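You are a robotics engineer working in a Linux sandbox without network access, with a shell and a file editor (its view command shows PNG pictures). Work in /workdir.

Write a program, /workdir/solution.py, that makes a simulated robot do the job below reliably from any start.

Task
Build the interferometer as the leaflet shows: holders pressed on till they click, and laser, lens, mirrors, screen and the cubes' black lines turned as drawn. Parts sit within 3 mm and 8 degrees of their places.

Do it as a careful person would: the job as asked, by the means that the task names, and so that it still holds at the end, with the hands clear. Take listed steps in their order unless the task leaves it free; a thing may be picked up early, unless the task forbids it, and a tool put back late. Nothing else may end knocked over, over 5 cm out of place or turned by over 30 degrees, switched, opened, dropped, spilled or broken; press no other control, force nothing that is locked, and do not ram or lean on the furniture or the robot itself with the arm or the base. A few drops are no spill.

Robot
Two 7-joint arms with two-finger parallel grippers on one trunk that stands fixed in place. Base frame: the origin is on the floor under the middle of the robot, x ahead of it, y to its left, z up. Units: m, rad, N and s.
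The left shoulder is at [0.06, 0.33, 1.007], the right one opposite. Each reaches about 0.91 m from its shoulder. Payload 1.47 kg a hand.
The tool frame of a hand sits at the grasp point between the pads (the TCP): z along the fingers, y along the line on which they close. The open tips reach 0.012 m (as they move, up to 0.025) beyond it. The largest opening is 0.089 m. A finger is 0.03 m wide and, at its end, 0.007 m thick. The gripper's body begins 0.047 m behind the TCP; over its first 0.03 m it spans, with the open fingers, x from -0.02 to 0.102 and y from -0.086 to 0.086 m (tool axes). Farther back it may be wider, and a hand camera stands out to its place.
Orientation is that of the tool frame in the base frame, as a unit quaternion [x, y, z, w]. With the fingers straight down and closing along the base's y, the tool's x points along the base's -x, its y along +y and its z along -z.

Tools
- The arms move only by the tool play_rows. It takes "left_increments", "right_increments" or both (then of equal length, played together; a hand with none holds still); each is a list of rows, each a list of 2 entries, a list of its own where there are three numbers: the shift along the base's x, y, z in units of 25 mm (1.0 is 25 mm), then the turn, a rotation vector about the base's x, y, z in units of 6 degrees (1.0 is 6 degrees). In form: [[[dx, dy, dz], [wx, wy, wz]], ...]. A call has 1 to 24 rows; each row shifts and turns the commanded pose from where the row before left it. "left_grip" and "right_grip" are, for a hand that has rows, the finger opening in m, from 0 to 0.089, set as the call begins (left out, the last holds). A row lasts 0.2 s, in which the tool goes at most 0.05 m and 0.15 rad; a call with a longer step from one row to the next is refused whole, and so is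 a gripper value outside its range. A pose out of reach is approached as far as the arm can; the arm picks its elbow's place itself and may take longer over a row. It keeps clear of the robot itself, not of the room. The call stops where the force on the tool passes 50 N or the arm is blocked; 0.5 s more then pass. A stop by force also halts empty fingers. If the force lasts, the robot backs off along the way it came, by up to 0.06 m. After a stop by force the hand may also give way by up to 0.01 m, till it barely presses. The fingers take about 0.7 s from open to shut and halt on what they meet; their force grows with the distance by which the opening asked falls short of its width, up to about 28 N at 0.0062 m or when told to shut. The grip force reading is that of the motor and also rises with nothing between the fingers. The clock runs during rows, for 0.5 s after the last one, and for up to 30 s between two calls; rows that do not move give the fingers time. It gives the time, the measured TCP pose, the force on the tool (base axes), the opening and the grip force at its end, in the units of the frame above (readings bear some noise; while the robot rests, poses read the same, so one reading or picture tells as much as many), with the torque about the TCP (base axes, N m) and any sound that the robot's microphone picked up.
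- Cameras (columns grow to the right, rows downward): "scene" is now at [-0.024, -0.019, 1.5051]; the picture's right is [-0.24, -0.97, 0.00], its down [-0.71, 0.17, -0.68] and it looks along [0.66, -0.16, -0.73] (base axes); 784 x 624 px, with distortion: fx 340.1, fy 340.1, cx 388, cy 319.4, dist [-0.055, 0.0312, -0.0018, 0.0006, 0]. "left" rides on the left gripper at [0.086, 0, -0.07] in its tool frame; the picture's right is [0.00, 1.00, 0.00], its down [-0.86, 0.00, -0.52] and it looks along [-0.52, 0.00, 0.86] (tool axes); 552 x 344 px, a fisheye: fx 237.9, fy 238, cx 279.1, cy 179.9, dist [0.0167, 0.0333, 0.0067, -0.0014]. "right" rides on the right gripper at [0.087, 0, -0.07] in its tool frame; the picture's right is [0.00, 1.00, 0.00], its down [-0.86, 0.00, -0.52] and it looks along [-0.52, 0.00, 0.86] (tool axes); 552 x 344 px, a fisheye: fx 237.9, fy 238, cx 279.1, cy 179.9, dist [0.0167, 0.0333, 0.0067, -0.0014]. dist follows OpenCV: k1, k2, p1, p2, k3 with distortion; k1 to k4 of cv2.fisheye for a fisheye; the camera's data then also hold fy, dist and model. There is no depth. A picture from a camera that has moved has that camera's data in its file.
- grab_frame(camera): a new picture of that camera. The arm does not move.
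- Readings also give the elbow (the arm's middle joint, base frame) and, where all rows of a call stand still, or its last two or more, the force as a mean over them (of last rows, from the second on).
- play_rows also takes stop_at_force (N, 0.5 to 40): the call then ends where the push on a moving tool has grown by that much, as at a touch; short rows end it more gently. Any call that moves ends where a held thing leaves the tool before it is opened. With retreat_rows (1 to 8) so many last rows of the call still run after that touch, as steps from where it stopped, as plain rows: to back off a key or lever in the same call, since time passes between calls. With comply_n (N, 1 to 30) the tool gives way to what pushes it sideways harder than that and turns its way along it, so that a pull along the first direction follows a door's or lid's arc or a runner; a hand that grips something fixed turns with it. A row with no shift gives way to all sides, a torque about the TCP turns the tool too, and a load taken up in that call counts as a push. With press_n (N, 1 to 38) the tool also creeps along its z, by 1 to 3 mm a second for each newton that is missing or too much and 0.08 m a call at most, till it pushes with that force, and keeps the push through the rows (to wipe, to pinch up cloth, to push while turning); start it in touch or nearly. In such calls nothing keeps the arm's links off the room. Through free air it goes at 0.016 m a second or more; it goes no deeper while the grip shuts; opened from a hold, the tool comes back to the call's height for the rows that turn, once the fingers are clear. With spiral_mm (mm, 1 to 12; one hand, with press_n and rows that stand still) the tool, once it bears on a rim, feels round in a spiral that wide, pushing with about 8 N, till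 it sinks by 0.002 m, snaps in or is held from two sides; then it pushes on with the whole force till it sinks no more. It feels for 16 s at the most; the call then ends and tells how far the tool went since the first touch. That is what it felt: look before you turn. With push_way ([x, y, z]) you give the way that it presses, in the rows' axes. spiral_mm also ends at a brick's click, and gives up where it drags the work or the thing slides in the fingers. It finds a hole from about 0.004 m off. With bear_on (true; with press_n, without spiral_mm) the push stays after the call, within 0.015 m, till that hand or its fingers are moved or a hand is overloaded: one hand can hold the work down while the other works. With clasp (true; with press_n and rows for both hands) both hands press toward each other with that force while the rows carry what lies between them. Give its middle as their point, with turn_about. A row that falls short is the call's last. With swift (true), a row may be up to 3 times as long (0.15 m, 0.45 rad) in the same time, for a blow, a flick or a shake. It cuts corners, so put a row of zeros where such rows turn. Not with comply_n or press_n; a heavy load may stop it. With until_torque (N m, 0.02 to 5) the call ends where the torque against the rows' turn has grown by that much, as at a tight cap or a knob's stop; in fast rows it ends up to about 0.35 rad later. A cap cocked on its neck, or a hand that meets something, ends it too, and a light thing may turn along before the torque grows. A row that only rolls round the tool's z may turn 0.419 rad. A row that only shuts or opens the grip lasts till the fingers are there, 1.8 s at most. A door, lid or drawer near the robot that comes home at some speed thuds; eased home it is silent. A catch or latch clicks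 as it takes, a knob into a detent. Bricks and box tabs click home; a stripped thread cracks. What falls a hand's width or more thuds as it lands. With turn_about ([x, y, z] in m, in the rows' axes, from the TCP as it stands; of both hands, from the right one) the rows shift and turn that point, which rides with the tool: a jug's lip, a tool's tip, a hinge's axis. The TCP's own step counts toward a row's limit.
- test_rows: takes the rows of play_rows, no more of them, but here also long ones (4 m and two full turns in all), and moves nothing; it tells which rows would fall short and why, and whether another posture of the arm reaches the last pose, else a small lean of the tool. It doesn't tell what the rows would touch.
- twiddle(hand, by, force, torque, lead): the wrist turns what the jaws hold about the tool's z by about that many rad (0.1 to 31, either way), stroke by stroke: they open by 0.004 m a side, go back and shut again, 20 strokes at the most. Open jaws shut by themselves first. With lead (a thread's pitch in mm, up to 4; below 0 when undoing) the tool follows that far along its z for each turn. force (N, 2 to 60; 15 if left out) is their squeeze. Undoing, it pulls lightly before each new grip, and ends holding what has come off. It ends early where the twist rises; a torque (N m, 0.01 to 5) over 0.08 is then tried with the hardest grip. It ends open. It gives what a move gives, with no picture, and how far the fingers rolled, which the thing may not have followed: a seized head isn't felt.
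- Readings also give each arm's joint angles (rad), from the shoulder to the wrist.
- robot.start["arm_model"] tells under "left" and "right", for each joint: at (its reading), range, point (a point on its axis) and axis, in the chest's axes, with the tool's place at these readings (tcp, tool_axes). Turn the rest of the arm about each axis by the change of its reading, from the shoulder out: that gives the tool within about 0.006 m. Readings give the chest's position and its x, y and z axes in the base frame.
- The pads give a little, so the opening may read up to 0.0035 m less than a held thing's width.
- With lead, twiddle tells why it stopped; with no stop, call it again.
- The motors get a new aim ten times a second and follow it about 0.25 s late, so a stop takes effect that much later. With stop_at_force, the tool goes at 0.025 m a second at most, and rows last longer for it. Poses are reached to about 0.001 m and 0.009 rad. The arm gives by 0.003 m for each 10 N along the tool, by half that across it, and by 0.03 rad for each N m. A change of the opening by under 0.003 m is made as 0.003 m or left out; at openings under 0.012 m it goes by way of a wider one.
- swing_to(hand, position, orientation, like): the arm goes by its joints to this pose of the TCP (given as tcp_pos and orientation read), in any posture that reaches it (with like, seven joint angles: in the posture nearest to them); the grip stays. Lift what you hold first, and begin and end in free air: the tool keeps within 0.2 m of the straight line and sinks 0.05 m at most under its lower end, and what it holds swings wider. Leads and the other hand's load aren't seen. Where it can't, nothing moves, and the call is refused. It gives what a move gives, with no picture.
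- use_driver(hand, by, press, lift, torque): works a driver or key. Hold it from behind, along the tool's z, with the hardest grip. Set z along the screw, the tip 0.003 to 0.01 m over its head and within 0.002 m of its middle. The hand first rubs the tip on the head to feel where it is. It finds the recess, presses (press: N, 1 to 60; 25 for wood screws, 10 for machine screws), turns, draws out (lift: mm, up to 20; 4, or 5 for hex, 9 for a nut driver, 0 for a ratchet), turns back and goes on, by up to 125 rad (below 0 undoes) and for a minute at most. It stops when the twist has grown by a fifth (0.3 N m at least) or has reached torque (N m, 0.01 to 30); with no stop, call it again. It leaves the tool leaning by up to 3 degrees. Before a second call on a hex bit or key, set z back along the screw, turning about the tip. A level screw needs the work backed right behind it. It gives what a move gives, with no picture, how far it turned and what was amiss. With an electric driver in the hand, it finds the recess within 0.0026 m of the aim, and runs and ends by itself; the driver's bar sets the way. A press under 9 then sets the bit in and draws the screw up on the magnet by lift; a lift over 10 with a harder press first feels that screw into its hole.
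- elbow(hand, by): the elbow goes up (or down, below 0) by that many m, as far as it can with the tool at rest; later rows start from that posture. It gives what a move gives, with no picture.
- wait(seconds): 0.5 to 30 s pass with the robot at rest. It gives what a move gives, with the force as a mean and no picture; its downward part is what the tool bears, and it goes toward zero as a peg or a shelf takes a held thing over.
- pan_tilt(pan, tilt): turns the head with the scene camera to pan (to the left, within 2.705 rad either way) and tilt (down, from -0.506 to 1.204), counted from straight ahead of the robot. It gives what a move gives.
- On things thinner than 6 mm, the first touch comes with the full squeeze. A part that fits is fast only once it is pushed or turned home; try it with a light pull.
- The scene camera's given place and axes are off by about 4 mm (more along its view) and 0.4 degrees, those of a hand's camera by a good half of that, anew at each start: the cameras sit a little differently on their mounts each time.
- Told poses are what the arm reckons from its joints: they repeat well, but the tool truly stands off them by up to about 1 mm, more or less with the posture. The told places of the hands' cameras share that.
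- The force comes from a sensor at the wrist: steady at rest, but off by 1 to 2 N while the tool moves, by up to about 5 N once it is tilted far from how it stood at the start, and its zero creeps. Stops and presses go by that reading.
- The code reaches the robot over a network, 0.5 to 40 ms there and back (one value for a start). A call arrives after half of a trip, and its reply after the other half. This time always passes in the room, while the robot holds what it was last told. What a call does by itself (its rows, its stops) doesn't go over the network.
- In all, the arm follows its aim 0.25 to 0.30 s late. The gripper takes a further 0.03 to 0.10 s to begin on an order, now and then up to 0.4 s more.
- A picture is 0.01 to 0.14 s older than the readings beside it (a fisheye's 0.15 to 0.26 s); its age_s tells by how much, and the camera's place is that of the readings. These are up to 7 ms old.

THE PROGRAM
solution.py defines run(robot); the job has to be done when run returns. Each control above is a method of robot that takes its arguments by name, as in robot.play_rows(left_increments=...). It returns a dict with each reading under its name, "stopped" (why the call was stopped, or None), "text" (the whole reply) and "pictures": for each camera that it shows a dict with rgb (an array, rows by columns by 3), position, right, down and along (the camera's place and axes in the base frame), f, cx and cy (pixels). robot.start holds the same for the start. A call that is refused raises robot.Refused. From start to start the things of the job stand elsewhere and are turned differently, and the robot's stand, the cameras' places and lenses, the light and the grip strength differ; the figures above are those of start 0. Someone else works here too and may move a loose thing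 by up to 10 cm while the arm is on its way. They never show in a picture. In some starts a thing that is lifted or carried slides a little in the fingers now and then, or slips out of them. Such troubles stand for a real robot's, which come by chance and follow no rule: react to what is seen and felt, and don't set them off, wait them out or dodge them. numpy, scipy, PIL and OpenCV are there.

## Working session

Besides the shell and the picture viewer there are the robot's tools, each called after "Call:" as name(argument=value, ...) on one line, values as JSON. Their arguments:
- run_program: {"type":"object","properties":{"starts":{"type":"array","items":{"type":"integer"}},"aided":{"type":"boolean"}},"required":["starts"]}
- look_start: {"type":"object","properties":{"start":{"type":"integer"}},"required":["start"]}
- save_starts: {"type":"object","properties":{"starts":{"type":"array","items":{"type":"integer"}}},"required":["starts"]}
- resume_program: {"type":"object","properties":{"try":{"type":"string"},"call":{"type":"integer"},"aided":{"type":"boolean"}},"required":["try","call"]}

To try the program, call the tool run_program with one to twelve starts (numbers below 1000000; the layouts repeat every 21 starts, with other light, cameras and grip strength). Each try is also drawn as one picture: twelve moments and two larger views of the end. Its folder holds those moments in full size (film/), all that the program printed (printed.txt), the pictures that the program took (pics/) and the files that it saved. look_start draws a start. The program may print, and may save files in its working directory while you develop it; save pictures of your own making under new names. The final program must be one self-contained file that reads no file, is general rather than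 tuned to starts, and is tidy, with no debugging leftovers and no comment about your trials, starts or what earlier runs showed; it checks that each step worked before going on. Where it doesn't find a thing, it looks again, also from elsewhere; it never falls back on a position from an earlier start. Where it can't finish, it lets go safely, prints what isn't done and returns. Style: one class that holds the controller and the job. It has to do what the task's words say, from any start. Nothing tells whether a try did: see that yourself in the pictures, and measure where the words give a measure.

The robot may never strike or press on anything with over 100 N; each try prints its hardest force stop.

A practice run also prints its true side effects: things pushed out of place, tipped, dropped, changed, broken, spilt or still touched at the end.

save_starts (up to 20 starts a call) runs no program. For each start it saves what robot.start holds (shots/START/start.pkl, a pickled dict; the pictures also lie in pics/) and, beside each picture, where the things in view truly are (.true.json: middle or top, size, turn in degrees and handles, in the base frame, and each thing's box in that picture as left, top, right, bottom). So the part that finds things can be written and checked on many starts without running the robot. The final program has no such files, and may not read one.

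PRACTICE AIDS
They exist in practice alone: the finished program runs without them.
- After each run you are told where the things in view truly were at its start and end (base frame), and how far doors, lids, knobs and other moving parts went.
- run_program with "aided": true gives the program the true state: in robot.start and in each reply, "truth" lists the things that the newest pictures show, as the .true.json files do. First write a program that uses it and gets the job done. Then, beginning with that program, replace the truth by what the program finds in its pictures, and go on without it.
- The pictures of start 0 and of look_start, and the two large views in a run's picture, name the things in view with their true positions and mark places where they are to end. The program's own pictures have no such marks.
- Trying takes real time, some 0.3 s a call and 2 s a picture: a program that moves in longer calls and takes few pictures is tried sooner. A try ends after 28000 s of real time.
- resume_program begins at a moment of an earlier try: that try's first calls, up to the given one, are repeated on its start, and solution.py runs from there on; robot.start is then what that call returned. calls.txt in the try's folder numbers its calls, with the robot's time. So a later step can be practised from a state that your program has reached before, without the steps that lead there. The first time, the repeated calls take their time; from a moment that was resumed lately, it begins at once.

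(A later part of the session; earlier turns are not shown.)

```bash
cd /workdir && ls && ls dev | head -120 && cat mk.sh && wc -l dev/p1.py dev/p2.py dev/p2b.py dev/p3.py dev/tail.py dev/h_slip.py
```

```text
base.py
cal0.py
cal5.npy
crop.py
data
dev
dev_bak016
dev_bak020
dev_bak030
dims.py
leaf.py
mk.sh
mont.py
pics
runs
sharp.py
sheet.py
shots
solution.py
start0
survey.py
v
vis0.py
brief.py
colours.py
core.py
ds.py
ed.py
h_drop.py
h_few.py
h_lean.py
h_mir.py
h_post.py
h_pull.py
h_slip.py
lint.py
mkstate.py
old
old012
p1.py
p2.py
p2b.py
p3.py
restore.py
rp.py
t1.py
t10.py
t11.py
t12.py
t13.py
t14.py
t15.py
t16.py
t17.py
t18.py
t19.py
t2.py
t20.py
t21.py
t22.py
t23.py
t3.py
t30.py
t31.py
t32.py
t33.py
t34.py
t35.py
t36.py
t4.py
t40.py
t41.py
t42.py
t43.py
t5.py
t50.py
t51.py
t52.py
t53.py
t54.py
t55.py
t56.py
t6.py
t60.py
t61.py
t62.py
t63.py
t64.py
t65.py
t66.py
t7.py
t70.py
t71.py
t72.py
t73.py
t74.py
t8.py
t9.py
tail.py
cd /workdir; cat dev/p1.py dev/p2.py dev/p2b.py dev/p3.py > dev/core.py
if [ "$1" = dev ]; then cat dev/core.py dev/tail.py $2 > solution.py; fi
if [ "$1" = final ]; then cp dev/core.py solution.py; fi
   711 dev/p1.py
   274 dev/p2.py
   157 dev/p2b.py
   919 dev/p3.py
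    68 dev/tail.py
    31 dev/h_slip.py
  2160 total
```

```bash
cd /workdir && cat dev/p1.py
```

```text
"""Builds the Mach-Zehnder interferometer of the leaflet, guided by the hand cameras.

The right arm finds the board by its dots and the parts by matching their shapes and colours to its
pictures. It then works through the leaflet: a holder counts once it has clicked or withstands a
pull, any other part once it is seen to sit as drawn. What has slipped or been moved is looked for
and taken anew; the left arm only helps with what lies out of the right one's reach.

Poses are 4 x 4 matrices in the base frame. A part's own frame has its origin in the middle of
its foot, z up and x along its longer side. The board's frame lies in the middle of its top,
with x along the long side toward the screen's end and y toward the label.
"""
import heapq
from copy import copy
from functools import cache
from itertools import islice, takewhile
from types import SimpleNamespace as Record

import cv2
import numpy as np
from scipy.ndimage import maximum_filter
from scipy.optimize import least_squares
from scipy.spatial import ConvexHull, KDTree
from scipy.spatial.transform import Rotation

MM = 1e-3
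DEG = np.pi / 180
X, Y, Z = np.eye(3)


def changed(record, **fields):
    return Record(**{**vars(record), **fields})


# ---------------------------------------------------------------- poses

def pose_of(place=(0, 0, 0), turn=(0, 0, 0)):
    """The pose at a place, turned by a rotation vector."""
    pose = np.eye(4)
    pose[:3, :3] = cv2.Rodrigues(np.array(turn, float))[0]
    pose[:3, 3] = place
    return pose


def upright(place, yaw):
    return pose_of(place, yaw * Z)


def shifted(pose, by):
    return pose_of(by) @ pose


def turned(pose, about, turn):
    """The pose after a turn about a point, given as a rotation vector."""
    return pose_of(about, turn) @ shifted(pose, -about)


def inverse(pose):
    return np.linalg.inv(pose)


def put(pose, points):
    return points @ pose[:3, :3].T + pose[:3, 3]


def turn_of(pose):
    return Rotation.from_matrix(pose[:3, :3]).as_rotvec()


def yaw_of(pose):
    return np.arctan2(pose[1, 0] - pose[0, 1], pose[0, 0] + pose[1, 1])


def heading_of(hand):
    return np.arctan2(hand[0, 1], -hand[1, 1])


def wrap(angle, period=2 * np.pi):
    return (angle + period / 2) % period - period / 2


def norm(vectors):
    return np.linalg.norm(vectors, axis=-1)


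def unit(vectors):
    return vectors / (norm(vectors)[..., None] + 1e-12)


def lattice(xs, ys=None):
    """The points of a level grid, as rows."""
    return np.array([(x, y, 0.0) for x in xs for y in (xs if ys is None else ys)])


def spread_out(places, gap):
    """The places, without those that are within a gap of an earlier one."""
    kept = []
    while len(places):
        kept.append(places[0])
        places = places[norm(places - places[0]) > gap]
    return kept


def is_near(one, other, angle=6 * DEG, gap=4 * MM):
    change = inverse(one) @ other
    return norm(change[:3, 3]) < gap and norm(turn_of(change)) < angle


def is_standing(pose):
    return pose[2, 2] > np.cos(12 * DEG)


def hand_pose(place, heading, lean=0.0):
    """Fingers down, the camera's side toward `heading`, the tips swung that way by `lean`."""
    return upright(place, heading) @ pose_of(turn=-lean * Y) @ np.diag([1.0, -1, -1, 1])


# ---------------------------------------------------------------- shapes, in mm

# Lower and upper bounds of log(red / green), log(blue / green) and log(brightness),
# each counted from the table's own colour.
COLOURS = {
    'bench': ((-0.08, -0.12, -1), (0.08, 0.12, 0.5)),
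    'black': ((-0.05, -0.30, -9), (0.60, 0.30, -0.45)),
    'dark': ((0.16, -0.25, -9), (0.55, 0.25, -0.25)),
    'metal': ((0.20, -0.30, -1.3), (0.55, 0.15, 9)),
    'white': ((0.20, -0.20, -0.5), (0.45, 0.22, 9)),
    'mirror': ((-9, -0.45, -9), (0.62, 9, 9)),
    'glass': ((0.07, -0.08, -1.3), (0.28, 0.20, 9)),
    'blue': ((-9, 0.33, -9), (0.32, 9, 9)),
    'green': ((-9, -9, -9), (0.0, -0.25, 9)),
    'red': ((0.88, -0.8, -9), (9, 0.2, 9)),
    'orange': ((0.58, -9, -9), (1.2, -0.30, 9)),
    'brass': ((0.40, -9, -9), (0.90, -0.40, 9)),
}
BENCH_COLOUR, WHITE = np.ravel(COLOURS['bench']), np.ravel(COLOURS['white'])
FACETS = 20


def prism(colour, outline, low, high, axis=2):
    """A convex solid: its bounding planes, points on its edges and spots on its faces.

    An edge point holds place, run, the normals of both faces and whether these only stand
    for one round face. A spot holds place, normal, area and the bounds of its colour.
    """
    def point(flat, level):
        return np.roll([*flat, level], axis + 1)

    def run(a, b, one, other, soft=False):
        count = int(np.clip(norm(b - a) / 3, 1, 8))
        piece = (b - a) / count * MM
        return [[*(a * MM + (i + 0.5) * piece), *piece, *one, *other, soft] for i in range(count)]

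    corners = np.array(outline, float)
    sides = np.roll(corners, -1, 0) - corners
    normals = [point(n, 0) for n in unit(sides[:, ::-1] * [1, -1])]
    up, middle, is_round = point((0, 0), 1), corners.mean(0), len(corners) > 4
    planes, edges, spots = [[*up, high * MM], [*-up, -low * MM]], [], []
    for i, (a, side, normal) in enumerate(zip(corners, sides, normals)):
        planes.append([*normal, normal @ point(a, 0) * MM])
        edges += run(point(a, low), point(a, high), normal, normals[i - 1], is_round)
        wedge = norm(side) * (normal @ point(a - middle, 0)) / 2
        for level, out, inward in ((low, -up, 0.3), (high, up, 0.7)):
            edges += run(point(a, level), point(a + side, level), normal, out)
            for along in (0.5,) if is_round else (0.25, 0.75):
                rim, share = a + along * side, 1 if is_round else 0.5
                spots.append([*point(rim, low + inward * (high - low)) * MM, *normal,
                              share * norm(side) * (high - low) / 2])
                spots.append([*point(middle + 0.65 * (rim - middle), level) * MM, *out,
                              share * wedge])
    bounds = np.tile(np.ravel(COLOURS[colour]), (len(spots), 1))
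    return Record(planes=np.resize(planes, (FACETS + 2, 4)), edges=np.array(edges),
                  spots=np.c_[spots, bounds],
                  corners=[point(a, level) * MM for a in corners for level in (low, high)])


def box(colour, x, y, z):
    return prism(colour, [(x[0], y[0]), (x[1], y[0]), (x[1], y[1]), (x[0], y[1])], *z)


def slab(colour, length, depth, z):
    return box(colour, (-length / 2, length / 2), (-depth / 2, depth / 2), z)


def slot(colour, length, depth, z):
    """The four walls of a slot, by its outer size."""
    x, y = length / 2, depth / 2
    return [box(colour, (-x, x), (-y, 2.5 - y), z), box(colour, (-x, x), (y - 2.5, y), z),
            box(colour, (-x, 2.5 - x), (-y, y), z), box(colour, (x - 2.5, x), (-y, y), z)]


def rod(colour, radius, span, axis=2, middle=(0, 0)):
    angles = (np.arange(FACETS) + 0.5) * 2 * np.pi / FACETS
    return prism(colour, middle + radius * np.c_[np.cos(angles), np.sin(angles)], *span, axis)


def shape(solids):
    edges = np.vstack([solid.edges for solid in solids])
    return Record(edges=edges, spots=np.vstack([solid.spots for solid in solids]),
                  corners=np.vstack([solid.corners for solid in solids]),
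                  planes=np.array([solid.planes for solid in solids]), height=edges[:, 2].max())


def resting_poses(points, downs):
    """The poses in which a body lies on a floor, with each of some directions roughly down."""
    planes, poses = ConvexHull(points).equations, []
    gaps = -planes @ [0, 0, 0.55 * points[:, 2].max(), 1]
    for down in downs:
        *normal, offset = planes[np.argmax(planes[:, :3] @ down / gaps)]
        poses.append(pose_of(-offset * Z, Rotation.align_vectors(-Z, normal)[0].as_rotvec()))
    return poses


def handles_at(model, pose, width, exact):
    """The handle at a pose whose y is the closing line, and for an exact one, some a little askew.

    An exact handle tells how the part sits between the pads; the others only serve to lift it.
    """
    points = model.edges[::2, :3]
    wider = points[np.abs(put(inverse(pose), points)[:, 1]) > width / 2 + MM]
    handle = Record(pose=pose, width=width, wider=wider, exact=exact)
    return [handle] + [changed(handle, pose=pose @ pose_of(turn=11 * DEG * axis), exact=False)
                       for axis in (X, -X, Z, -Z) if exact]


def flips_about(middle):
    """The 24 ways to turn a part about its middle by quarter turns."""
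    return [turned(np.eye(4), middle, turn) for turn in Rotation.create_group('O').as_rotvec()]


def kind(name, solids, ways, grips, contact, tips, sides, seat=None, sink=0, faces=None, marks=()):
    """One kind of part. The first solid is its body, by whose colour it is found.

    ways: how many turns about z look alike (0: round).
    grips: the hand's heading in degrees and the width, for each way to take it upright.
    contact: the point to have between the pads then. tips: the lowest that the fingers may reach.
    sides: what may point down once it has fallen over.
    seat: the height at which it bears the next part. sink: how deep it goes into what bears it.
    faces: the point and the width for a further pinch along y.
    marks: the flat solids on it that tell which way round it is.
    """
    model, body = shape(solids), solids[0].edges[:, 2]
    middle = np.array([contact[0] * MM, 0, (body.min() + body.max()) / 2])
    grips = [(heading * DEG, width * MM) for heading, width in grips]
    places = [(upright(middle, heading), width, True) for heading, width in grips]
    for way in (0, np.pi):
        places.append((pose_of(model.height / 2 * Z, (way - np.pi / 2) * X), model.height, True))
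        if faces:
            places.append((upright(np.multiply(faces[0], MM), way), faces[1] * MM, True))
    if any(solid is SHAFT for solid in solids):
        places += [(upright(z * Z, way * DEG), 12.6 * MM, False)
                   for z in (0.01, 0.028) for way in range(0, 360, 15)]
    corners = np.array(solids[0].corners)
    twins = [flip for flip in flips_about(middle)
             if KDTree(corners).query(put(flip, corners))[0].max() < MM]
    return Record(
        name=name, **vars(model), ways=ways, colour=solids[0].spots[0, 7:], grips=grips,
        handles=[handle for place in places for handle in handles_at(model, *place)],
        contact=np.array(contact) * MM, middle=middle, tips=tips * MM, seat=seat and seat * MM,
        sink=sink * MM, rests=resting_poses(model.corners, [-Z, *sides]),
        marks=np.vstack([model.edges[:0]] + [mark.edges for mark in marks]),
        twins=twins if marks else [np.eye(4)])


def by_ends(width):
    return [(90, width), (270, width)]


def by_sides(width):
    return [(0, width), (180, width)]


SHAFT = rod('metal', 6.3, (0, 48))
BLACK_LINE = prism('dark', [(-10.7, -12.3), (12.3, 10.7), (10.7, 12.3), (-12.3, -10.7)], 24, 25.15)
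ARROW = prism('brass', [(-8, -6), (16, 0), (-8, 6)], 24, 25.15)
DISC = rod('mirror', 12.5, (-4.15, -3), 1, (18, 0))
CROSS = [slab('dark', 30, 5.3, (24.2, 25.8)), slab('dark', 1.6, 5.3, (10, 40))]
HOLDER = kind(
    'holder', [rod('black', 12.5, (3, 43)), rod('metal', 15.5, (0, 4.5)),
               rod('metal', 9.6, (42, 43.15)), rod('black', 6.3, (42, 43.3))],
    0, [(heading, 25) for heading in range(0, 360, 15)], (0, 0, 25), 7, [X, Z], seat=12, sink=7.5)
LENS = kind(
    'lens post', [rod('dark', 16.75, (-6, 6), 1, (64, 0)), SHAFT,
                  rod('glass', 11, (-6.15, 6.15), 1, (64, 0))],
    2, by_ends(33.5), (0, 0, 64), 48, [Y, -Y, X], sink=31, faces=((0, 0, 64), 12))
CRADLE = kind(
    'laser cradle', [slab('dark', 58, 26, (46, 57)), SHAFT],
    2, by_ends(58) + by_sides(26), (0, 0, 51), 36, [Y, -Y, X, Z], seat=50.5, sink=31)
CLIP = kind(
    'screen clip', [slab('green', 58, 13, (46, 60.5)), SHAFT],
    2, by_ends(58), (0, 0, 53), 36, [Y, -Y, Z], seat=50.5, sink=31, faces=((0, 0, 53), 13))
MOUNT = kind(
    'kinematic mount', [slab('dark', 40, 16, (46, 59)), box('dark', (-15, 15), (8, 15), (46, 76)),
                        rod('brass', 5.3, (18.5, 25), 1, (70, -9)),
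                        rod('brass', 5.3, (18.5, 25), 1, (53, 9)), SHAFT],
    1, by_ends(40), (0, 0, 52), 36, [Y, -Y, X, -X], seat=50.5, sink=31, faces=((6, 8.5, 53), 33))
STAGE = kind(
    'cube table', [slab('blue', 33, 33, (46, 56)), SHAFT],
    4, by_ends(33) + by_sides(33), (0, 0, 51), 36, [Y, -Y, X, -X, Z], seat=50.5, sink=31)
CUBE = kind(
    'beam splitter cube', [slab('glass', 24.6, 24.6, (0, 25)), BLACK_LINE],
    2, by_ends(25) + by_sides(25), (0, 0, 17), 8.5, [Y, -Y, X, -X, Z], sink=5.5, marks=[BLACK_LINE])
LASER = kind(
    'laser', [slab('red', 50, 18, (0, 25)), rod('brass', 6, (24, 35), 0, (0, 13.5)), ARROW],
    1, by_sides(18) + by_ends(60.4), (5.1, 0, 17), 9, [Y, -Y, -X, Z], sink=6.5, marks=[ARROW])
SCREEN = kind(
    'screen', [slab('white', 50, 5, (0, 50))],
    2, by_ends(50), (0, 0, 32), 15, [Y, -Y], sink=10, marks=CROSS)
MIRROR = kind(
    'mirror slide', [slab('orange', 32, 8, (0, 36)), DISC],
    1, by_ends(32), (0, -8, 24), 12, [Y, -Y, X, -X], sink=8.5, marks=[DISC])

# The racks' places, each with its piece of the plate, in the frame of the part that stands there.
POST_SOCKET = shape([slab('white', 30, 82, (-5, 0)), rod('white', 12.5, (0, 23))])
SLIDE_SOCKET = shape([slab('white', 56, 66, (-5, 0)), *slot('white', 39, 15, (0, 8.5))])
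SCREEN_SOCKET = shape([slab('white', 56, 66, (-5, 0)), *slot('white', 58, 12, (0, 11))])

# The leaflet: the studs on the board, and picture by picture what goes on which, with its turn.
STUDS = {
    'screen': (112.5, 75), 'second cube': (112.5, 0), 'far mirror': (37.5, 0),
    'near mirror': (112.5, -75), 'first cube': (37.5, -75), 'lens': (-37.5, -75),
    'laser': (-112.5, -75),
}
PICTURES = [
    [(HOLDER, stud, 0) for stud in STUDS],
    [(LENS, 'lens', 90), (CRADLE, 'laser', 0), (CLIP, 'screen', 0)],
    [(STAGE, 'second cube', 0), (STAGE, 'first cube', 0),
     (MOUNT, 'far mirror', 45), (MOUNT, 'near mirror', -135)],
    [(CUBE, 'second cube', 0), (CUBE, 'first cube', 0), (LASER, 'laser', 0), (SCREEN, 'screen', 0)],
    [(MIRROR, 'far mirror', 45), (MIRROR, 'near mirror', -135)],
]
STEPS = [Record(picture=number, stud=stud, kind=model, turn=turn * DEG)
         for number, entries in enumerate(PICTURES) for model, stud, turn in entries]
KINDS = [STAGE, CLIP, LASER, MIRROR, CUBE, CRADLE, MOUNT, HOLDER, LENS, SCREEN]
POSTS = [LENS, CRADLE, CLIP, STAGE, MOUNT]
RACKED = POSTS + [SCREEN, MIRROR]
SOCKETS = {SCREEN.name: SCREEN_SOCKET, MIRROR.name: SLIDE_SOCKET,
           **{post.name: POST_SOCKET for post in POSTS}}
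RACK_FLOOR = 5 * MM

BOARD_SIZE = np.array([300, 229]) * MM
BOARD_THICKNESS = 17.3 * MM
BENCH_HEIGHT = 0.74
BEAMS = [('laser', 'near mirror'), ('near mirror', 'screen'), ('first cube', 'far mirror'),
         ('far mirror', 'second cube')]
BEAM_POINTS = np.array([(*point, 0) for start, end in BEAMS
                        for point in np.linspace(STUDS[start], STUDS[end], 25)]) * MM
< truncated lines 347-406 >
...era picture, made ready for measuring."""
    told = pose_of(picture['position'])
    told[:3, :3] = Rotation.from_matrix(
        np.c_[picture['right'], picture['down'], picture['along']]).as_matrix()
    image = cv2.GaussianBlur(picture['rgb'].astype(np.float32), (0, 0), 0.7)
    logs = np.log((image + 6) / (bench_colour(image) + 6)).astype(np.float32)
    soft = np.log(image + 20)
    gx, gy = (cv2.Sobel(soft, cv2.CV_32F, i, 1 - i) / 8 for i in (1, 0))
    grain = np.dstack([(gx * gx - gy * gy).sum(2), (2 * gx * gy).sum(2)])
    grain /= maximum_filter((gx * gx + gy * gy).sum(2), 3)[..., None] + 0.05 ** 2
    boxes = finger_boxes(opening)
    view = Record(
        told=told, pose=told @ mount_error, hand=hand, image=image, grain=grain,
        tint=np.dstack([logs[..., 0] - logs[..., 1], logs[..., 2] - logs[..., 1], logs.mean(2)]),
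        focal=np.array([picture['f'], picture['fy']]), bend=picture['dist'],
        centre=np.array([picture['cx'], picture['cy']]), colour_weight=1.0,
        fingers=moved_planes(hand, np.array(
            [np.c_[np.r_[np.eye(3), -np.eye(3)], np.r_[high, -low]] for low, high in boxes])))
    rows, columns = np.indices(image.shape[:2])
    view.open = np.float32(in_frame(view, np.dstack([columns, rows])))
    for corners in boxes:
        pixels = project(view, put(hand, corners_of(corners)))
        cv2.fillConvexPoly(view.open, cv2.convexHull(np.int32(pixels)), 0)
    return view


def project(view, points):
    local = (points - view.pose[:3, 3]) @ view.pose[:3, :3]
    radius = norm(local[..., :2]) + 1e-12
    angle = np.arctan2(radius, local[..., 2])
    angle = angle * np.polyval([*view.bend[::-1], 1], angle * angle)
    return local[..., :2] * (angle / radius)[..., None] * view.focal + view.centre


def in_frame(view, pixels):
    """Within the picture, the fisheye's circle, and above the strip that the hand covers."""
    height, width = view.image.shape[:2]
    return ((pixels > 3).all(-1) & (pixels[..., 0] < width - 4) & (pixels[..., 1] < 0.92 * height)
            & (norm(pixels - view.centre) < 0.49 * width))


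def sample(image, pixels):
    flat = pixels.reshape(len(pixels), -1, 2).astype(np.float32)
    values = cv2.remap(image, flat, None, cv2.INTER_LINEAR)
    return values.reshape(pixels.shape[:-1] + image.shape[2:])


def has_colour(tint, bounds):
    bounds, inside = np.float32(bounds), 0.5
    for i, softness in enumerate((0.08, 0.1, 0.3)):
        margin = np.minimum(tint[..., i] - bounds[..., i], bounds[..., i + 3] - tint[..., i])
        inside = np.minimum(inside, margin / softness)
    return np.maximum(inside + 0.5, 0)


def hidden(points, eye, blinds):
    """Which points are hidden from the eye by groups of convex solids, given by their planes."""
    result = np.zeros(len(points), bool)
    for planes in blinds:
        normals = planes[..., :3].transpose(1, 0, 2)
        depth = normals @ points.T
        rate = (normals @ eye)[..., None] - depth + 1e-12
        reach = (planes[..., 3].T[..., None] - 0.05 * MM - depth) / rate
        result |= (np.where(rate < 0, reach, 0).max(0) < np.where(rate > 0, reach, 1).min(0)).any(0)
    return result


def aimed(view, things, place, level=0.0):
    """The view, knowing what may hide a place: fingers, things, and all that is below a level."""
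    eye = view.pose[:3, 3]
    sight = eye + np.linspace(0, 1, 20)[:, None] * (place - eye)
    blinds = [moved_planes(thing.pose, thing.kind.planes) for thing in things
              if norm(sight - middle_of(thing)).min() < 0.065]
    return changed(view, blinds=[view.fingers, np.array([[[0, 0, 1, level]]])] + blinds)


def middle_of(thing):
    return put(thing.pose, thing.kind.height / 2 * Z)


def showing(model, pose, view):
    """The edge points and spots that an aimed view shows of a part, and their share of all."""
    eye = put(inverse(pose), view.pose[:3, 3])
    edges, spots = model.edges, model.spots.copy()
    one, other = (((eye - edges[:, :3]) * edges[:, i:i + 3]).sum(1) > 0 for i in (6, 9))
    edges = edges[np.where(edges[:, 12] > 0, one != other, one | other)]
    spots[:, 6] *= (unit(eye - spots[:, :3]) * spots[:, 3:6]).sum(1)
    rows = np.vstack([edges, spots[spots[:, 6] > 0]])
    is_edge = np.arange(len(rows)) < len(edges)
    facing, points = ~hidden(rows[:, :3], eye, [model.planes]), put(pose, rows[:, :3])
    shown = (facing & in_frame(view, project(view, points))
             & ~hidden(points, view.pose[:3, 3], view.blinds))
    share = shown[is_edge].sum() / max(1, facing[is_edge].sum())
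    return rows[shown & is_edge], rows[shown & ~is_edge], share


def outline(view, pose, edges):
    """Edge points as pixels, the edges' normals there, and weights for their length."""
    pixels = project(view, put(pose, edges[:, :3]))
    run = project(view, put(pose, edges[:, :3] + edges[:, 3:6])) - pixels
    return pixels, unit(run)[:, ::-1] * [-1, 1], np.minimum(norm(run) / 4, 1)


def with_grain(normals, grain):
    """How well a picture's grain runs along edges that have these normals, from -1 to 1."""
    x, y = normals[..., 0], normals[..., 1]
    return (x * x - y * y) * grain[..., 0] + 2 * x * y * grain[..., 1]


def marking(model, pose, views):
    """How clearly a part's marks show where a pose has them: UNMARKED if none would be in sight."""
    found, length = 4 * UNMARKED, 4
    for view in views:
        edges = showing(changed(model, edges=model.marks), pose, view)[0]
        if len(edges):
            pixels, normals, lengths = outline(view, pose, edges)
            found += lengths @ with_grain(normals, sample(view.grain, pixels))
            length += lengths.sum()
    return found / length


def likeness(model, pose, views, shifts=np.zeros((1, 3))):
    """How well edges and colours agree with a part at a pose, for each of some small shifts.

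    It runs from 0 to nearly 1, and is 0 where too little of the part would show.
    """
    def swept(rows):
        points = put(pose, rows[:, :3])
        pixels = project(view, points)
        slopes = (project(view, points[:, None] + MM * np.eye(3)) - pixels[:, None]) / MM
        return pixels[:, None] + shifts @ slopes

    scores = []
    for view in views:
        edges, spots, share = showing(model, pose, view)
        if share < 0.25 or len(spots) < 3:
            continue
        _, normals, lengths = outline(view, pose, edges)
        edge = lengths @ with_grain(normals[:, None], sample(view.grain, swept(edges)))
        areas = np.sqrt(spots[:, 6])
        colour = areas @ has_colour(sample(view.tint, swept(spots)), spots[:, None, 7:])
        scores.append(np.sqrt(np.maximum(edge, 0) / lengths.sum())
                      * (colour / areas.sum()) ** view.colour_weight)
    return np.mean(scores, 0) if scores else np.zeros(len(shifts))


def best_match(model, poses, views, reach):
    """The score and pose of the best match among the poses, each shifted by up to `reach`."""
    step = norm(put(poses[0], model.contact) - views[0].pose[:3, 3]) / 170
    shifts = lattice(np.arange(-np.ceil(reach / step), np.ceil(reach / step) + 1) * step)
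    scores = np.array([likeness(model, pose, views, shifts) for pose in poses])
    i, j = np.unravel_index(scores.argmax(), scores.shape)
    return scores[i, j], shifted(poses[i], shifts[j])


def find_edges(view, pixels, normals, reach):
    """The offset of the nearest clear edge along each normal, and a weight for it."""
    offsets = np.arange(-reach - 0.75, reach + 0.8, 0.25)
    values = sample(view.image, pixels[:, None] + offsets[:, None] * normals[:, None])
    slope, offsets = norm(values[:, 4:] - values[:, :-4]), offsets[3:-3]
    before, here, after = slope[:, :-2], slope[:, 1:-1], slope[:, 2:]
    peaks = (here > before) & (here >= after)
    index = (peaks * np.sqrt(here) * np.exp(-(offsets / reach) ** 2)).argmax(1)
    at = np.arange(len(index)), index
    a, b, c = before[at], here[at], after[at]
    fine = np.clip(0.125 * (a - c) / np.minimum(a - 2 * b + c, -1e-6), -0.25, 0.25)
    return offsets[index] + fine, peaks[at] * np.minimum(b / (4 + 0.08 * values.mean((1, 2))), 1)


def fit_part(model, pose, views, spread, axes=np.eye(3), expected=None):
    """Draws a part's pose onto the edges in some views.

    spread tells by how many mm and degrees, along and about the axes (columns) through the part's
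    contact point, it may differ from the expected pose.
    """
    expected = pose if expected is None else expected
    pivot = pose_of(put(expected, model.contact))
    pivot[:3, :3] = axes
    scale = np.array(spread) * np.repeat([MM, DEG], 3)

    def posed(change):
        return pivot @ pose_of(*np.split(change * scale, 2)) @ inverse(pivot) @ expected

    start = inverse(pivot) @ pose @ inverse(expected) @ pivot
    change = np.r_[start[:3, 3], turn_of(start)] / scale
    for reach in (3, 2.5, 2, 2, 1.5, 1.5):
        rows = [np.zeros((1, 8))]
        for view in views:
            edges = showing(model, posed(change), view)[0]
            if len(edges) < 12:
                continue
            pixels, normals, lengths = outline(view, posed(change), edges)
            offsets, clarity = find_edges(view, pixels, normals, reach)
            moved = project(view, np.array([put(posed(change + nudge), edges[:, :3])
                                            for nudge in 0.01 * np.eye(6)]))
            rows.append(np.c_[((moved - pixels) * normals).sum(2).T / 0.01, offsets,
                              clarity * lengths])
        rows = np.vstack(rows)
        slopes, offsets, weights, step = rows[:, :6], rows[:, 6], rows[:, 7], np.zeros(6)
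        for _ in range(4):
            trust = weights / (1 + ((offsets - slopes @ step) / (0.4 * reach)) ** 2) / 0.8 ** 2
            step = np.linalg.solve(slopes.T * trust @ slopes + np.eye(6),
                                   slopes.T @ (trust * offsets) - change)
        change = change + step
    return posed(change)


# ---------------------------------------------------------------- the board

def search_board(view, level, yaws):
    """A rough pose of the board, from its pale plate and its red beams seen from above."""
    cell, half = 4 * MM, 52
    xs, ys = np.arange(0.25, 1.15, cell), np.arange(-0.9, 0.45, cell)
    pixels = project(view, np.stack(np.broadcast_arrays(xs[:, None], ys, level), -1))
    tint = sample(view.tint, pixels) * in_frame(view, pixels)[..., None]
    plate = has_colour(tint, WHITE)
    beams = np.clip(tint[..., 0] - 0.42, 0, 0.2) * 5 * (cv2.blur(plate, (7, 7)) > 0.4)
    seen = cv2.GaussianBlur(np.dstack([plate, beams]).astype(np.float32), (0, 0), 1)
    best = -1, None
    for yaw in yaws:
        def cells(points):
            flat = put(upright((0, 0, 0), yaw), np.c_[points, np.zeros(len(points))])
            return np.int32((flat[:, 1::-1] / cell + half) * 16)

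        sketch = np.zeros((2, 2 * half + 1, 2 * half + 1), np.float32)
        corners = np.array([(-1, -1), (1, -1), (1, 1), (-1, 1)]) * BOARD_SIZE / 2
        cv2.fillConvexPoly(sketch[0], cells(corners), 1, shift=4)
        for ends in BEAMS:
            cv2.polylines(sketch[1], [cells(np.array([STUDS[e] for e in ends]) * MM)], False, 3,
                          shift=4)
        scores = cv2.matchTemplate(seen, np.dstack(sketch), cv2.TM_CCOEFF_NORMED)
        i, j = np.unravel_index(scores.argmax(), scores.shape)
        if scores[i, j] > best[0]:
            best = scores[i, j], upright((xs[i + half], ys[j + half], level), yaw)
    return best[1]


def find_dots(view, board, reach, dots=DOTS):
    """Those dots of the board's grid that show clean, and their pixels."""
    patch = lattice(np.arange(-9, 9.1, 0.6) * MM)
    radius, grey = norm(patch), view.image.mean(2)
    ring = (radius > 4.6 * MM) & (radius < 7 * MM)
    places = dots.copy()
    for limit in (reach, 5 * MM, 4.4 * MM):
        values = sample(grey, project(view, put(board, places[:, None] + patch)))
        ground = np.median(values[:, ring], axis=1) + 1e-3
        ink = np.clip(0.9 - values / ground[:, None], 0, 1) * (radius < limit)
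        places += ink @ patch / (ink.sum(1)[:, None] + 1e-6)
    pixels = project(view, put(board, places))
    clean = ((values[:, ring].std(1) < 0.065 * ground) & (ink.max(1) > 0.12) & (ground > 30)
             & in_frame(view, pixels))
    return dots[clean], pixels[clean]


def is_off_by_rows(view, board):
    """Whether the board's rim or its red beams show that a pose is off by whole rows of dots."""
    pixels = project(view, put(board, DOTS))
    bare = has_colour(sample(view.tint, pixels), BENCH_COLOUR) * sample(view.open, pixels)
    dots, pixels = find_dots(view, board, 5 * MM, NO_DOTS)
    if (bare > 0.5).sum() > 4 or (norm(project(view, put(board, dots)) - pixels) < 1).sum() > 2:
        return True
    shifts = lattice(np.arange(-4, 5) * 25 * MM)[:, None, None]
    across = np.array([0, 1, -1])[:, None] * (X - Y) * 6 * MM
    pixels = project(view, put(board, shifts + BEAM_POINTS[:, None] + across))
    red = sample(view.tint, pixels)[..., 0]
    line = np.clip((red[..., 0] - red[..., 1:].max(2)) / 0.2, 0, 1) * (red.min(2) > 0.2)
    scores = (line * sample(view.open, pixels).min(2)).sum(1)
    return scores.max() > 1.2 * scores[len(scores) // 2] + 16


def fit_board(view, board, reaches=(7 * MM, 5 * MM)):
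    """The board's pose in a view from a near guess, or None where its marks don't bear that out."""
    scale = np.array([8 * MM, 8 * MM, 3 * MM, 0.4 * DEG, 0.4 * DEG, 3 * DEG])
    for reach in reaches:
        dots, pixels = find_dots(view, board, reach)
        if len(dots) < 10:
            return None

        def misfit(change):
            trial = board @ pose_of(*np.split(change * scale, 2))
            return np.r_[(project(view, put(trial, dots)) - pixels).ravel() / 0.15, change]

        fit = least_squares(misfit, np.zeros(6), loss='soft_l1')
        board = board @ pose_of(*np.split(fit.x * scale, 2))
    close = norm(project(view, put(board, dots)) - pixels) < 0.6
    return None if close.sum() < max(10, 0.7 * len(dots)) or is_off_by_rows(view, board) else board


def fit_mount(views, board, felt_height=None):
    """The hand camera's true offset from its told place, and the board's pose, from views of it."""
    def unpack(guess):
        return (pose_of(guess[:3] * MM, guess[3:6] * DEG),
                board @ upright(guess[6:9] * MM, guess[9] * DEG))

    def misfit(guess):
        error, level_board = unpack(guess)
        terms = [guess[:3] / 2.5, guess[3:6] / 0.25]
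        if felt_height is not None:
            terms.append([(level_board[2, 3] - felt_height) / (0.3 * MM)])
        for view in views:
            gap = inverse(view.told @ error) @ level_board @ inverse(view.board) @ view.pose
            far = max(1, (view.pose[2, 3] - board[2, 3]) / 0.25) ** 2
            terms += [gap[:3, 3] / (0.5 * MM * far), turn_of(gap) / (0.1 * DEG * far)]
        return np.concatenate(terms)

    return unpack(least_squares(misfit, np.zeros(10)).x)
```

```bash
cd /workdir && cat dev/p2.py
```

```text
# ---------------------------------------------------------------- things on the table

# How many mm and degrees a part may be off, along and about x, y and z.
RESTING, SEATED = (6, 6, 0.5, 0.3, 0.3, 8), (0.7, 0.7, 3, 0.5, 0.5, 8)
LEANING, GRIPPED = (4, 4, 4, 5, 5, 5), (0.7, 0.3, 0.7, 0.3, 0.7, 1)
WORKSPACE = np.stack(np.broadcast_arrays(
    np.arange(0.38, 1.06, 3 * MM)[:, None], np.arange(-0.85, 0.35, 3 * MM), 0.0), -1)


def colour_map(views, bounds, level):
    """How well the views agree on a colour, over the workspace at a level."""
    points = WORKSPACE + level * Z
    total, count = np.zeros((2,) + points.shape[:-1])
    for view in views:
        pixels = project(view, points)
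        clear = sample(view.open, pixels)
        total += clear * has_colour(sample(view.tint, pixels), bounds)
        count += clear
    return total / np.maximum(count, min(len(views), 2))


def large_patches(mask):
    """The places of the workspace that lie in large connected patches of a mask."""
    _, labels, stats, _ = cv2.connectedComponentsWithStats(np.uint8(mask))
    return np.float32(WORKSPACE[(labels > 0) & (stats[labels, cv2.CC_STAT_AREA] > 600)][:, :2])


def bench_outline(views, level):
    top = colour_map(views, BENCH_COLOUR, level)
    return cv2.convexHull(large_patches(cv2.blur(top, (3, 3)) > 0.5))


def leaflet_points(views, board, level):
    """Points on the leaflet, which leans back from the long white edge behind the board."""
    behind = put(inverse(board), WORKSPACE)[..., 1] > BOARD_SIZE[1] / 2 + 0.03
    paper = large_patches(behind & (colour_map(views, WHITE, level) > 0.4))
    if not len(paper):
        return np.zeros((0, 3))
    corners = cv2.approxPolyDP(cv2.convexHull(paper), 0.008, True)[:, 0]
    sides, back = np.roll(corners, -1, 0) - corners, board[:3, 1]
    front = np.argmax(np.abs(sides @ board[:2, 0]) - 2 * (corners + sides / 2) @ back[:2])
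    edge = corners[front] + np.linspace(-0.03, 1.03, 50)[:, None] * sides[front]
    rise = np.arange(0, 0.3, 0.01)[:, None, None] * (Z + 0.25 * back)
    return (np.c_[edge, np.full(len(edge), level)] + rise).reshape(-1, 3)


def colour_peaks(views, bounds, level):
    """Places on a level where a patch of a colour shows, the clearest first."""
    match = cv2.GaussianBlur(colour_map(views, bounds, level), (0, 0), 1.3)
    peaks = match > np.maximum(0.3, 0.6 * maximum_filter(match, 7))
    return spread_out(WORKSPACE[peaks][np.argsort(-match[peaks])] + level * Z, 0.018)


def colour_clouds(views, bounds, floor):
    """Places over a floor that lie amid a patch of a colour in all views, the clearest first."""
    levels = floor + np.arange(4, 110, 8) * MM
    match = np.array([cv2.GaussianBlur(colour_map(views, bounds, z), (0, 0), 3) for z in levels])
    amid = match > np.maximum(0.15, 0.88 * maximum_filter(match.max(0), 11))
    return (WORKSPACE + levels[:, None, None, None] * Z)[amid][np.argsort(-match[amid])]


def spun(model, pose, angles):
    """A part's pose, turned about the vertical by each of some angles in degrees."""
    return [turned(pose, put(pose, model.middle), angle * DEG * Z) for angle in angles]


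def locate(model, pose, views, things, reach, swing, spread=RESTING):
    """The score and pose of the best match within `reach` and `swing` degrees of a pose."""
    rim = pose[2, 3] + model.sink if model in RACKED and is_standing(pose) else 0.0
    views = [aimed(view, things, put(pose, model.middle), rim) for view in views]
    if abs(pose[2, 2]) > 0.99:
        swing = min(swing, 180 / model.ways) if model.ways else 0
    poses = spun(model, pose, np.arange(-swing, swing + 1, 10))
    score, pose = best_match(model, poses, views, reach)
    if score < 0.2:
        return score, pose
    pose = best_match(model, spun(model, pose, (-5, -2.5, 0, 2.5, 5)), views, 2 * MM)[1]
    pose = fit_part(model, pose, views, spread)
    return likeness(model, pose, views)[0], pose


def stances(model, seat):
    """The poses of a part with its foot at a seat. The screen may lean in its slot."""
    leans = (0, 3.5, -3.5, 7, -7) if model is SCREEN else [0]
    return [seat @ pose_of(turn=lean * DEG * X) for lean in leans]


def locate_seated(model, seat, views, things):
    """The score and pose of the best match for a part with its foot at a seat."""
    matches = [locate(model, pose, views, things, 0.002, 20, SEATED)
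               for pose in stances(model, seat)]
    return max(matches, key=lambda match: match[0] - 50 * norm((match[1] - seat)[:2, 3]))


def locate_held(model, taken, width, view, caution):
    """The pose of a part between the pads: as it was taken, unless it has clearly slid or swung.

    It goes by the edges clear of the pads, and little by colour, as the faces glare so close up.
    """
    pivot, across, matches = put(taken, model.contact), view.hand[:3, 1], [(LIKE, taken)]
    aside = np.abs(put(inverse(view.hand) @ taken, model.edges[:, :3])[:, 1])
    model = changed(model, edges=model.edges[np.abs(aside - width / 2) > 1.2 * MM])
    view = changed(view, colour_weight=0.25)
    ahead, shifts = unit(np.cross(across, Z)), np.arange(-2, 2, 0.5)[:, None] * MM * Z
    for slide, swing, _ in lattice(np.arange(0, 37, 4) * MM, np.arange(-16, 17, 4) * DEG):
        pose = shifted(turned(taken, pivot, swing * across), -slide * Z)
        if slide or swing:
            pose = shifted(pose, shifts[likeness(model, pose, [view], shifts).argmax()])
        pose = fit_part(model, pose, [view], GRIPPED, np.c_[ahead, across, np.cross(ahead, across)])
        doubt = caution * (0.08 * bool(slide or swing) + 2 * slide + 1.2 * abs(swing))
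        matches.append((likeness(model, pose, [view])[0] - doubt, pose))
    return best_of(matches)[1]


def rough_likeness(model, places, turns, views, blur):
    """The likeness for many places of a part's middle and turns of it, whatever may hide it."""
    def mean(which, values, weights):
        return (np.bincount(which, values * weights, len(places))
                / (np.bincount(which, weights, len(places)) + 1e-6))

    def pixels_of(which, points):
        arms = np.einsum('nij,nj->ni', matrices[which], points - model.middle)
        return project(view, places[which] + arms)

    def values_at(image, pixels):
        columns, rows = np.clip(pixels + 0.5, 0, np.array(image.shape[1::-1]) - 1).astype(int).T
        return image[rows, columns]

    edges, spots, matrices, total = model.edges[::3], model.spots[::2], turns.as_matrix(), 0
    for view in views:
        sight = unit(turns.inv().apply(view.pose[:3, 3] - places))
        one, other = sight @ edges[:, 6:9].T > 0, sight @ edges[:, 9:12].T > 0
        which, shown = np.nonzero(np.where(edges[:, 12] > 0, one != other, one | other))
        pixels = pixels_of(which, edges[shown, :3])
        run = pixels_of(which, edges[shown, :3] + edges[shown, 3:6]) - pixels
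        grain = values_at(cv2.GaussianBlur(view.grain, (0, 0), blur), pixels)
        edge = mean(which, with_grain(unit(run)[:, ::-1] * [-1, 1], grain), norm(run))
        areas = sight @ spots[:, 3:6].T * spots[:, 6]
        which, shown = np.nonzero(areas > 0)
        tint = values_at(view.tint, pixels_of(which, spots[shown, :3]))
        colour = mean(which, has_colour(tint, spots[shown, 7:]), np.sqrt(areas[areas > 0]))
        total += np.sqrt(np.maximum(edge, 0.01)) * colour
    return total


def guess_poses(model, places, floor, views, chance):
    """Likely poses of a part that may lie anyhow over a floor, with its middle near some places.

    Of many guesses, the better ones are varied and compared again, ever more finely.
    """
    def over_floor(places, turns):
        depths = (turns.as_matrix()[:, 2] @ (model.middle - model.corners).T).max(1)
        return np.c_[places[:, :2], np.maximum(places[:, 2], floor + depths - MM)]

    count = 6000
    rests = Rotation.from_matrix(chance.choice(model.rests, count)[:, :3, :3])
    leans = chance.normal(size=(count, 3)) * chance.choice([0, 10, 30], (count, 1)) * DEG
    spins = chance.uniform(0, 2 * np.pi, (count, 1)) * Z
    turns = Rotation.from_rotvec(spins) * Rotation.from_rotvec(leans) * rests
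    places = over_floor(chance.choice(places, count), turns)
    scores = rough_likeness(model, places, turns, views, 4)
    for count, blur in ((240, 3.5), (120, 3), (80, 2.5), (60, 2), (40, 1.5), (30, 1), (20, 0.7)):
        best = np.repeat(np.argsort(-scores)[:count], 24)
        change = chance.normal(size=(len(best), 6)) * blur
        change[::24] = 0
        turns = Rotation.from_rotvec(change[:, 3:] * 2.5 * DEG) * turns[best]
        places = over_floor(places[best] + change[:, :3] * MM, turns)
        scores = rough_likeness(model, places, turns, views, blur)
        best = scores.reshape(count, 24).argmax(1) + 24 * np.arange(count)
        places, turns, scores = places[best], turns[best], scores[best]
    return [pose_of(*guess) @ pose_of(-model.middle) for guess in zip(places, turns.as_rotvec())]


def locate_anyhow(model, places, floor, views, things, chance):
    """The pose of the best match near some places, for a part that may lie anyhow."""
    def merit(pose):
        length = sum(outline(view, pose, showing(model, pose, view)[0])[2].sum() for view in sights)
        return likeness(model, pose, sights)[0] * length ** 0.3 * (1 + 0.003 * pose[2, 2])

    def is_possible(pose):
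        return put(pose, model.corners)[:, 2].min() > floor - 6 * MM

    sights, guesses = [aimed(view, things, places.mean(0)) for view in views], []
    for _ in range(3):
        guesses += guess_poses(model, places, floor, views, chance)
        pose = max((fit_part(model, guess, sights, LEANING) for guess in guesses), key=merit)
        places = [put(pose, model.middle)]
        guesses = list(filter(is_possible, pose @ flips_about(model.middle)))
        if likeness(model, pose, sights)[0] < 0.7 * LIKE:
            break
    return max(guesses, key=merit, default=pose)


def right_way_round(model, pose, views, former):
    """Of the poses that give a part the same outline, the one that its marks bear out.

    Where they don't tell, it is taken to stand, or else to have turned least from a former pose.
    """
    def merit(twin):
        change = inverse(former) @ twin
        return (marking(model, twin, views) + 0.05 * is_standing(twin) + 0.01 * np.trace(change)
                - 0.1 * norm(change[:3, 3]))

    return max(pose @ model.twins, key=merit)


def credit(model, pose, views, things):
    """A match's likeness, lessened where much of it would be hidden or inside other things.

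    The screen is so plain that it resembles many a thing, and has to match all the better.
    """
    sights = [aimed(view, things, put(pose, model.middle)) for view in views]
    shown = np.mean([showing(model, pose, view)[2] for view in sights])
    spots = model.spots[model.spots[:, 2] >= model.sink * is_standing(pose)]
    core, inside = put(pose, spots[:, :3] - 2 * MM * spots[:, 3:6]), False
    for thing in things:
        planes = moved_planes(thing.pose, thing.kind.planes)
        inside |= (planes[..., :3] @ core.T < planes[..., 3:]).all(1).any(0)
    score = likeness(model, pose, sights)[0] ** (2.5 if model is SCREEN else 1)
    return score * min(1, shown / 0.6) * max(0, 1 - 5 * np.mean(inside))


def best_of(matches):
    return max(matches, key=lambda match: match[0], default=(0, None))


def masked(view, bench, things):
    """The view, with some things and all that is beyond the table's points counted as covered."""
    mask, pixels = np.zeros_like(view.open), project(view, bench)
    patches = [(pixels[norm(pixels - view.centre) < 400], 1)]
    for pixels, value in patches + [(project(view, points_of([thing])), 0) for thing in things]:
        if len(pixels):
            cv2.fillConvexPoly(mask, cv2.convexHull(np.int32(pixels)), value)
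    return changed(view, open=view.open * mask)


def loose_part(model, pose):
    """A part on the table. Once it is built in, `step` holds its entry of the leaflet."""
    return Record(kind=model, pose=pose, step=None)


def search_parts(model, views, floor, things, allowed):
    """What looks like a kind of part standing on a floor at allowed places, the best first."""
    def free(place, others):
        return allowed(place) and all(
            norm((place - other.pose[:3, 3])[:2]) > 0.028 for other in others)

    def hindrance(view):
        around = project(view, peak + 0.025 * np.array([0 * X, X, Y, -X, -Y]))
        return norm(view.pose[:3, 3] - peak) / (sample(view.open, around).mean() ** 2 + 0.01)

    matches, parts = [], []
    for peak in colour_peaks(views, model.colour, floor + model.contact[2]):
        if free(peak, things):
            best = sorted(views, key=hindrance)[:3]
            matches.append(locate(model, upright((*peak[:2], floor), 0), best, things, 0.014, 180))
    for score, pose in sorted(matches, key=lambda match: -match[0]):
        if score > LIKE and free(pose[:3, 3], things + parts):
            parts.append(loose_part(model, pose))
    return parts


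def points_of(things):
    return np.vstack([np.zeros((0, 3))] + [put(t.pose, t.kind.edges[:, :3]) for t in things])


def settled(part):
    """A part's pose, made quite upright if it stands."""
    if not is_standing(part.pose):
        return part.pose
    contact = part.kind.contact
    return upright(put(part.pose, contact), yaw_of(part.pose)) @ pose_of(-contact)
```

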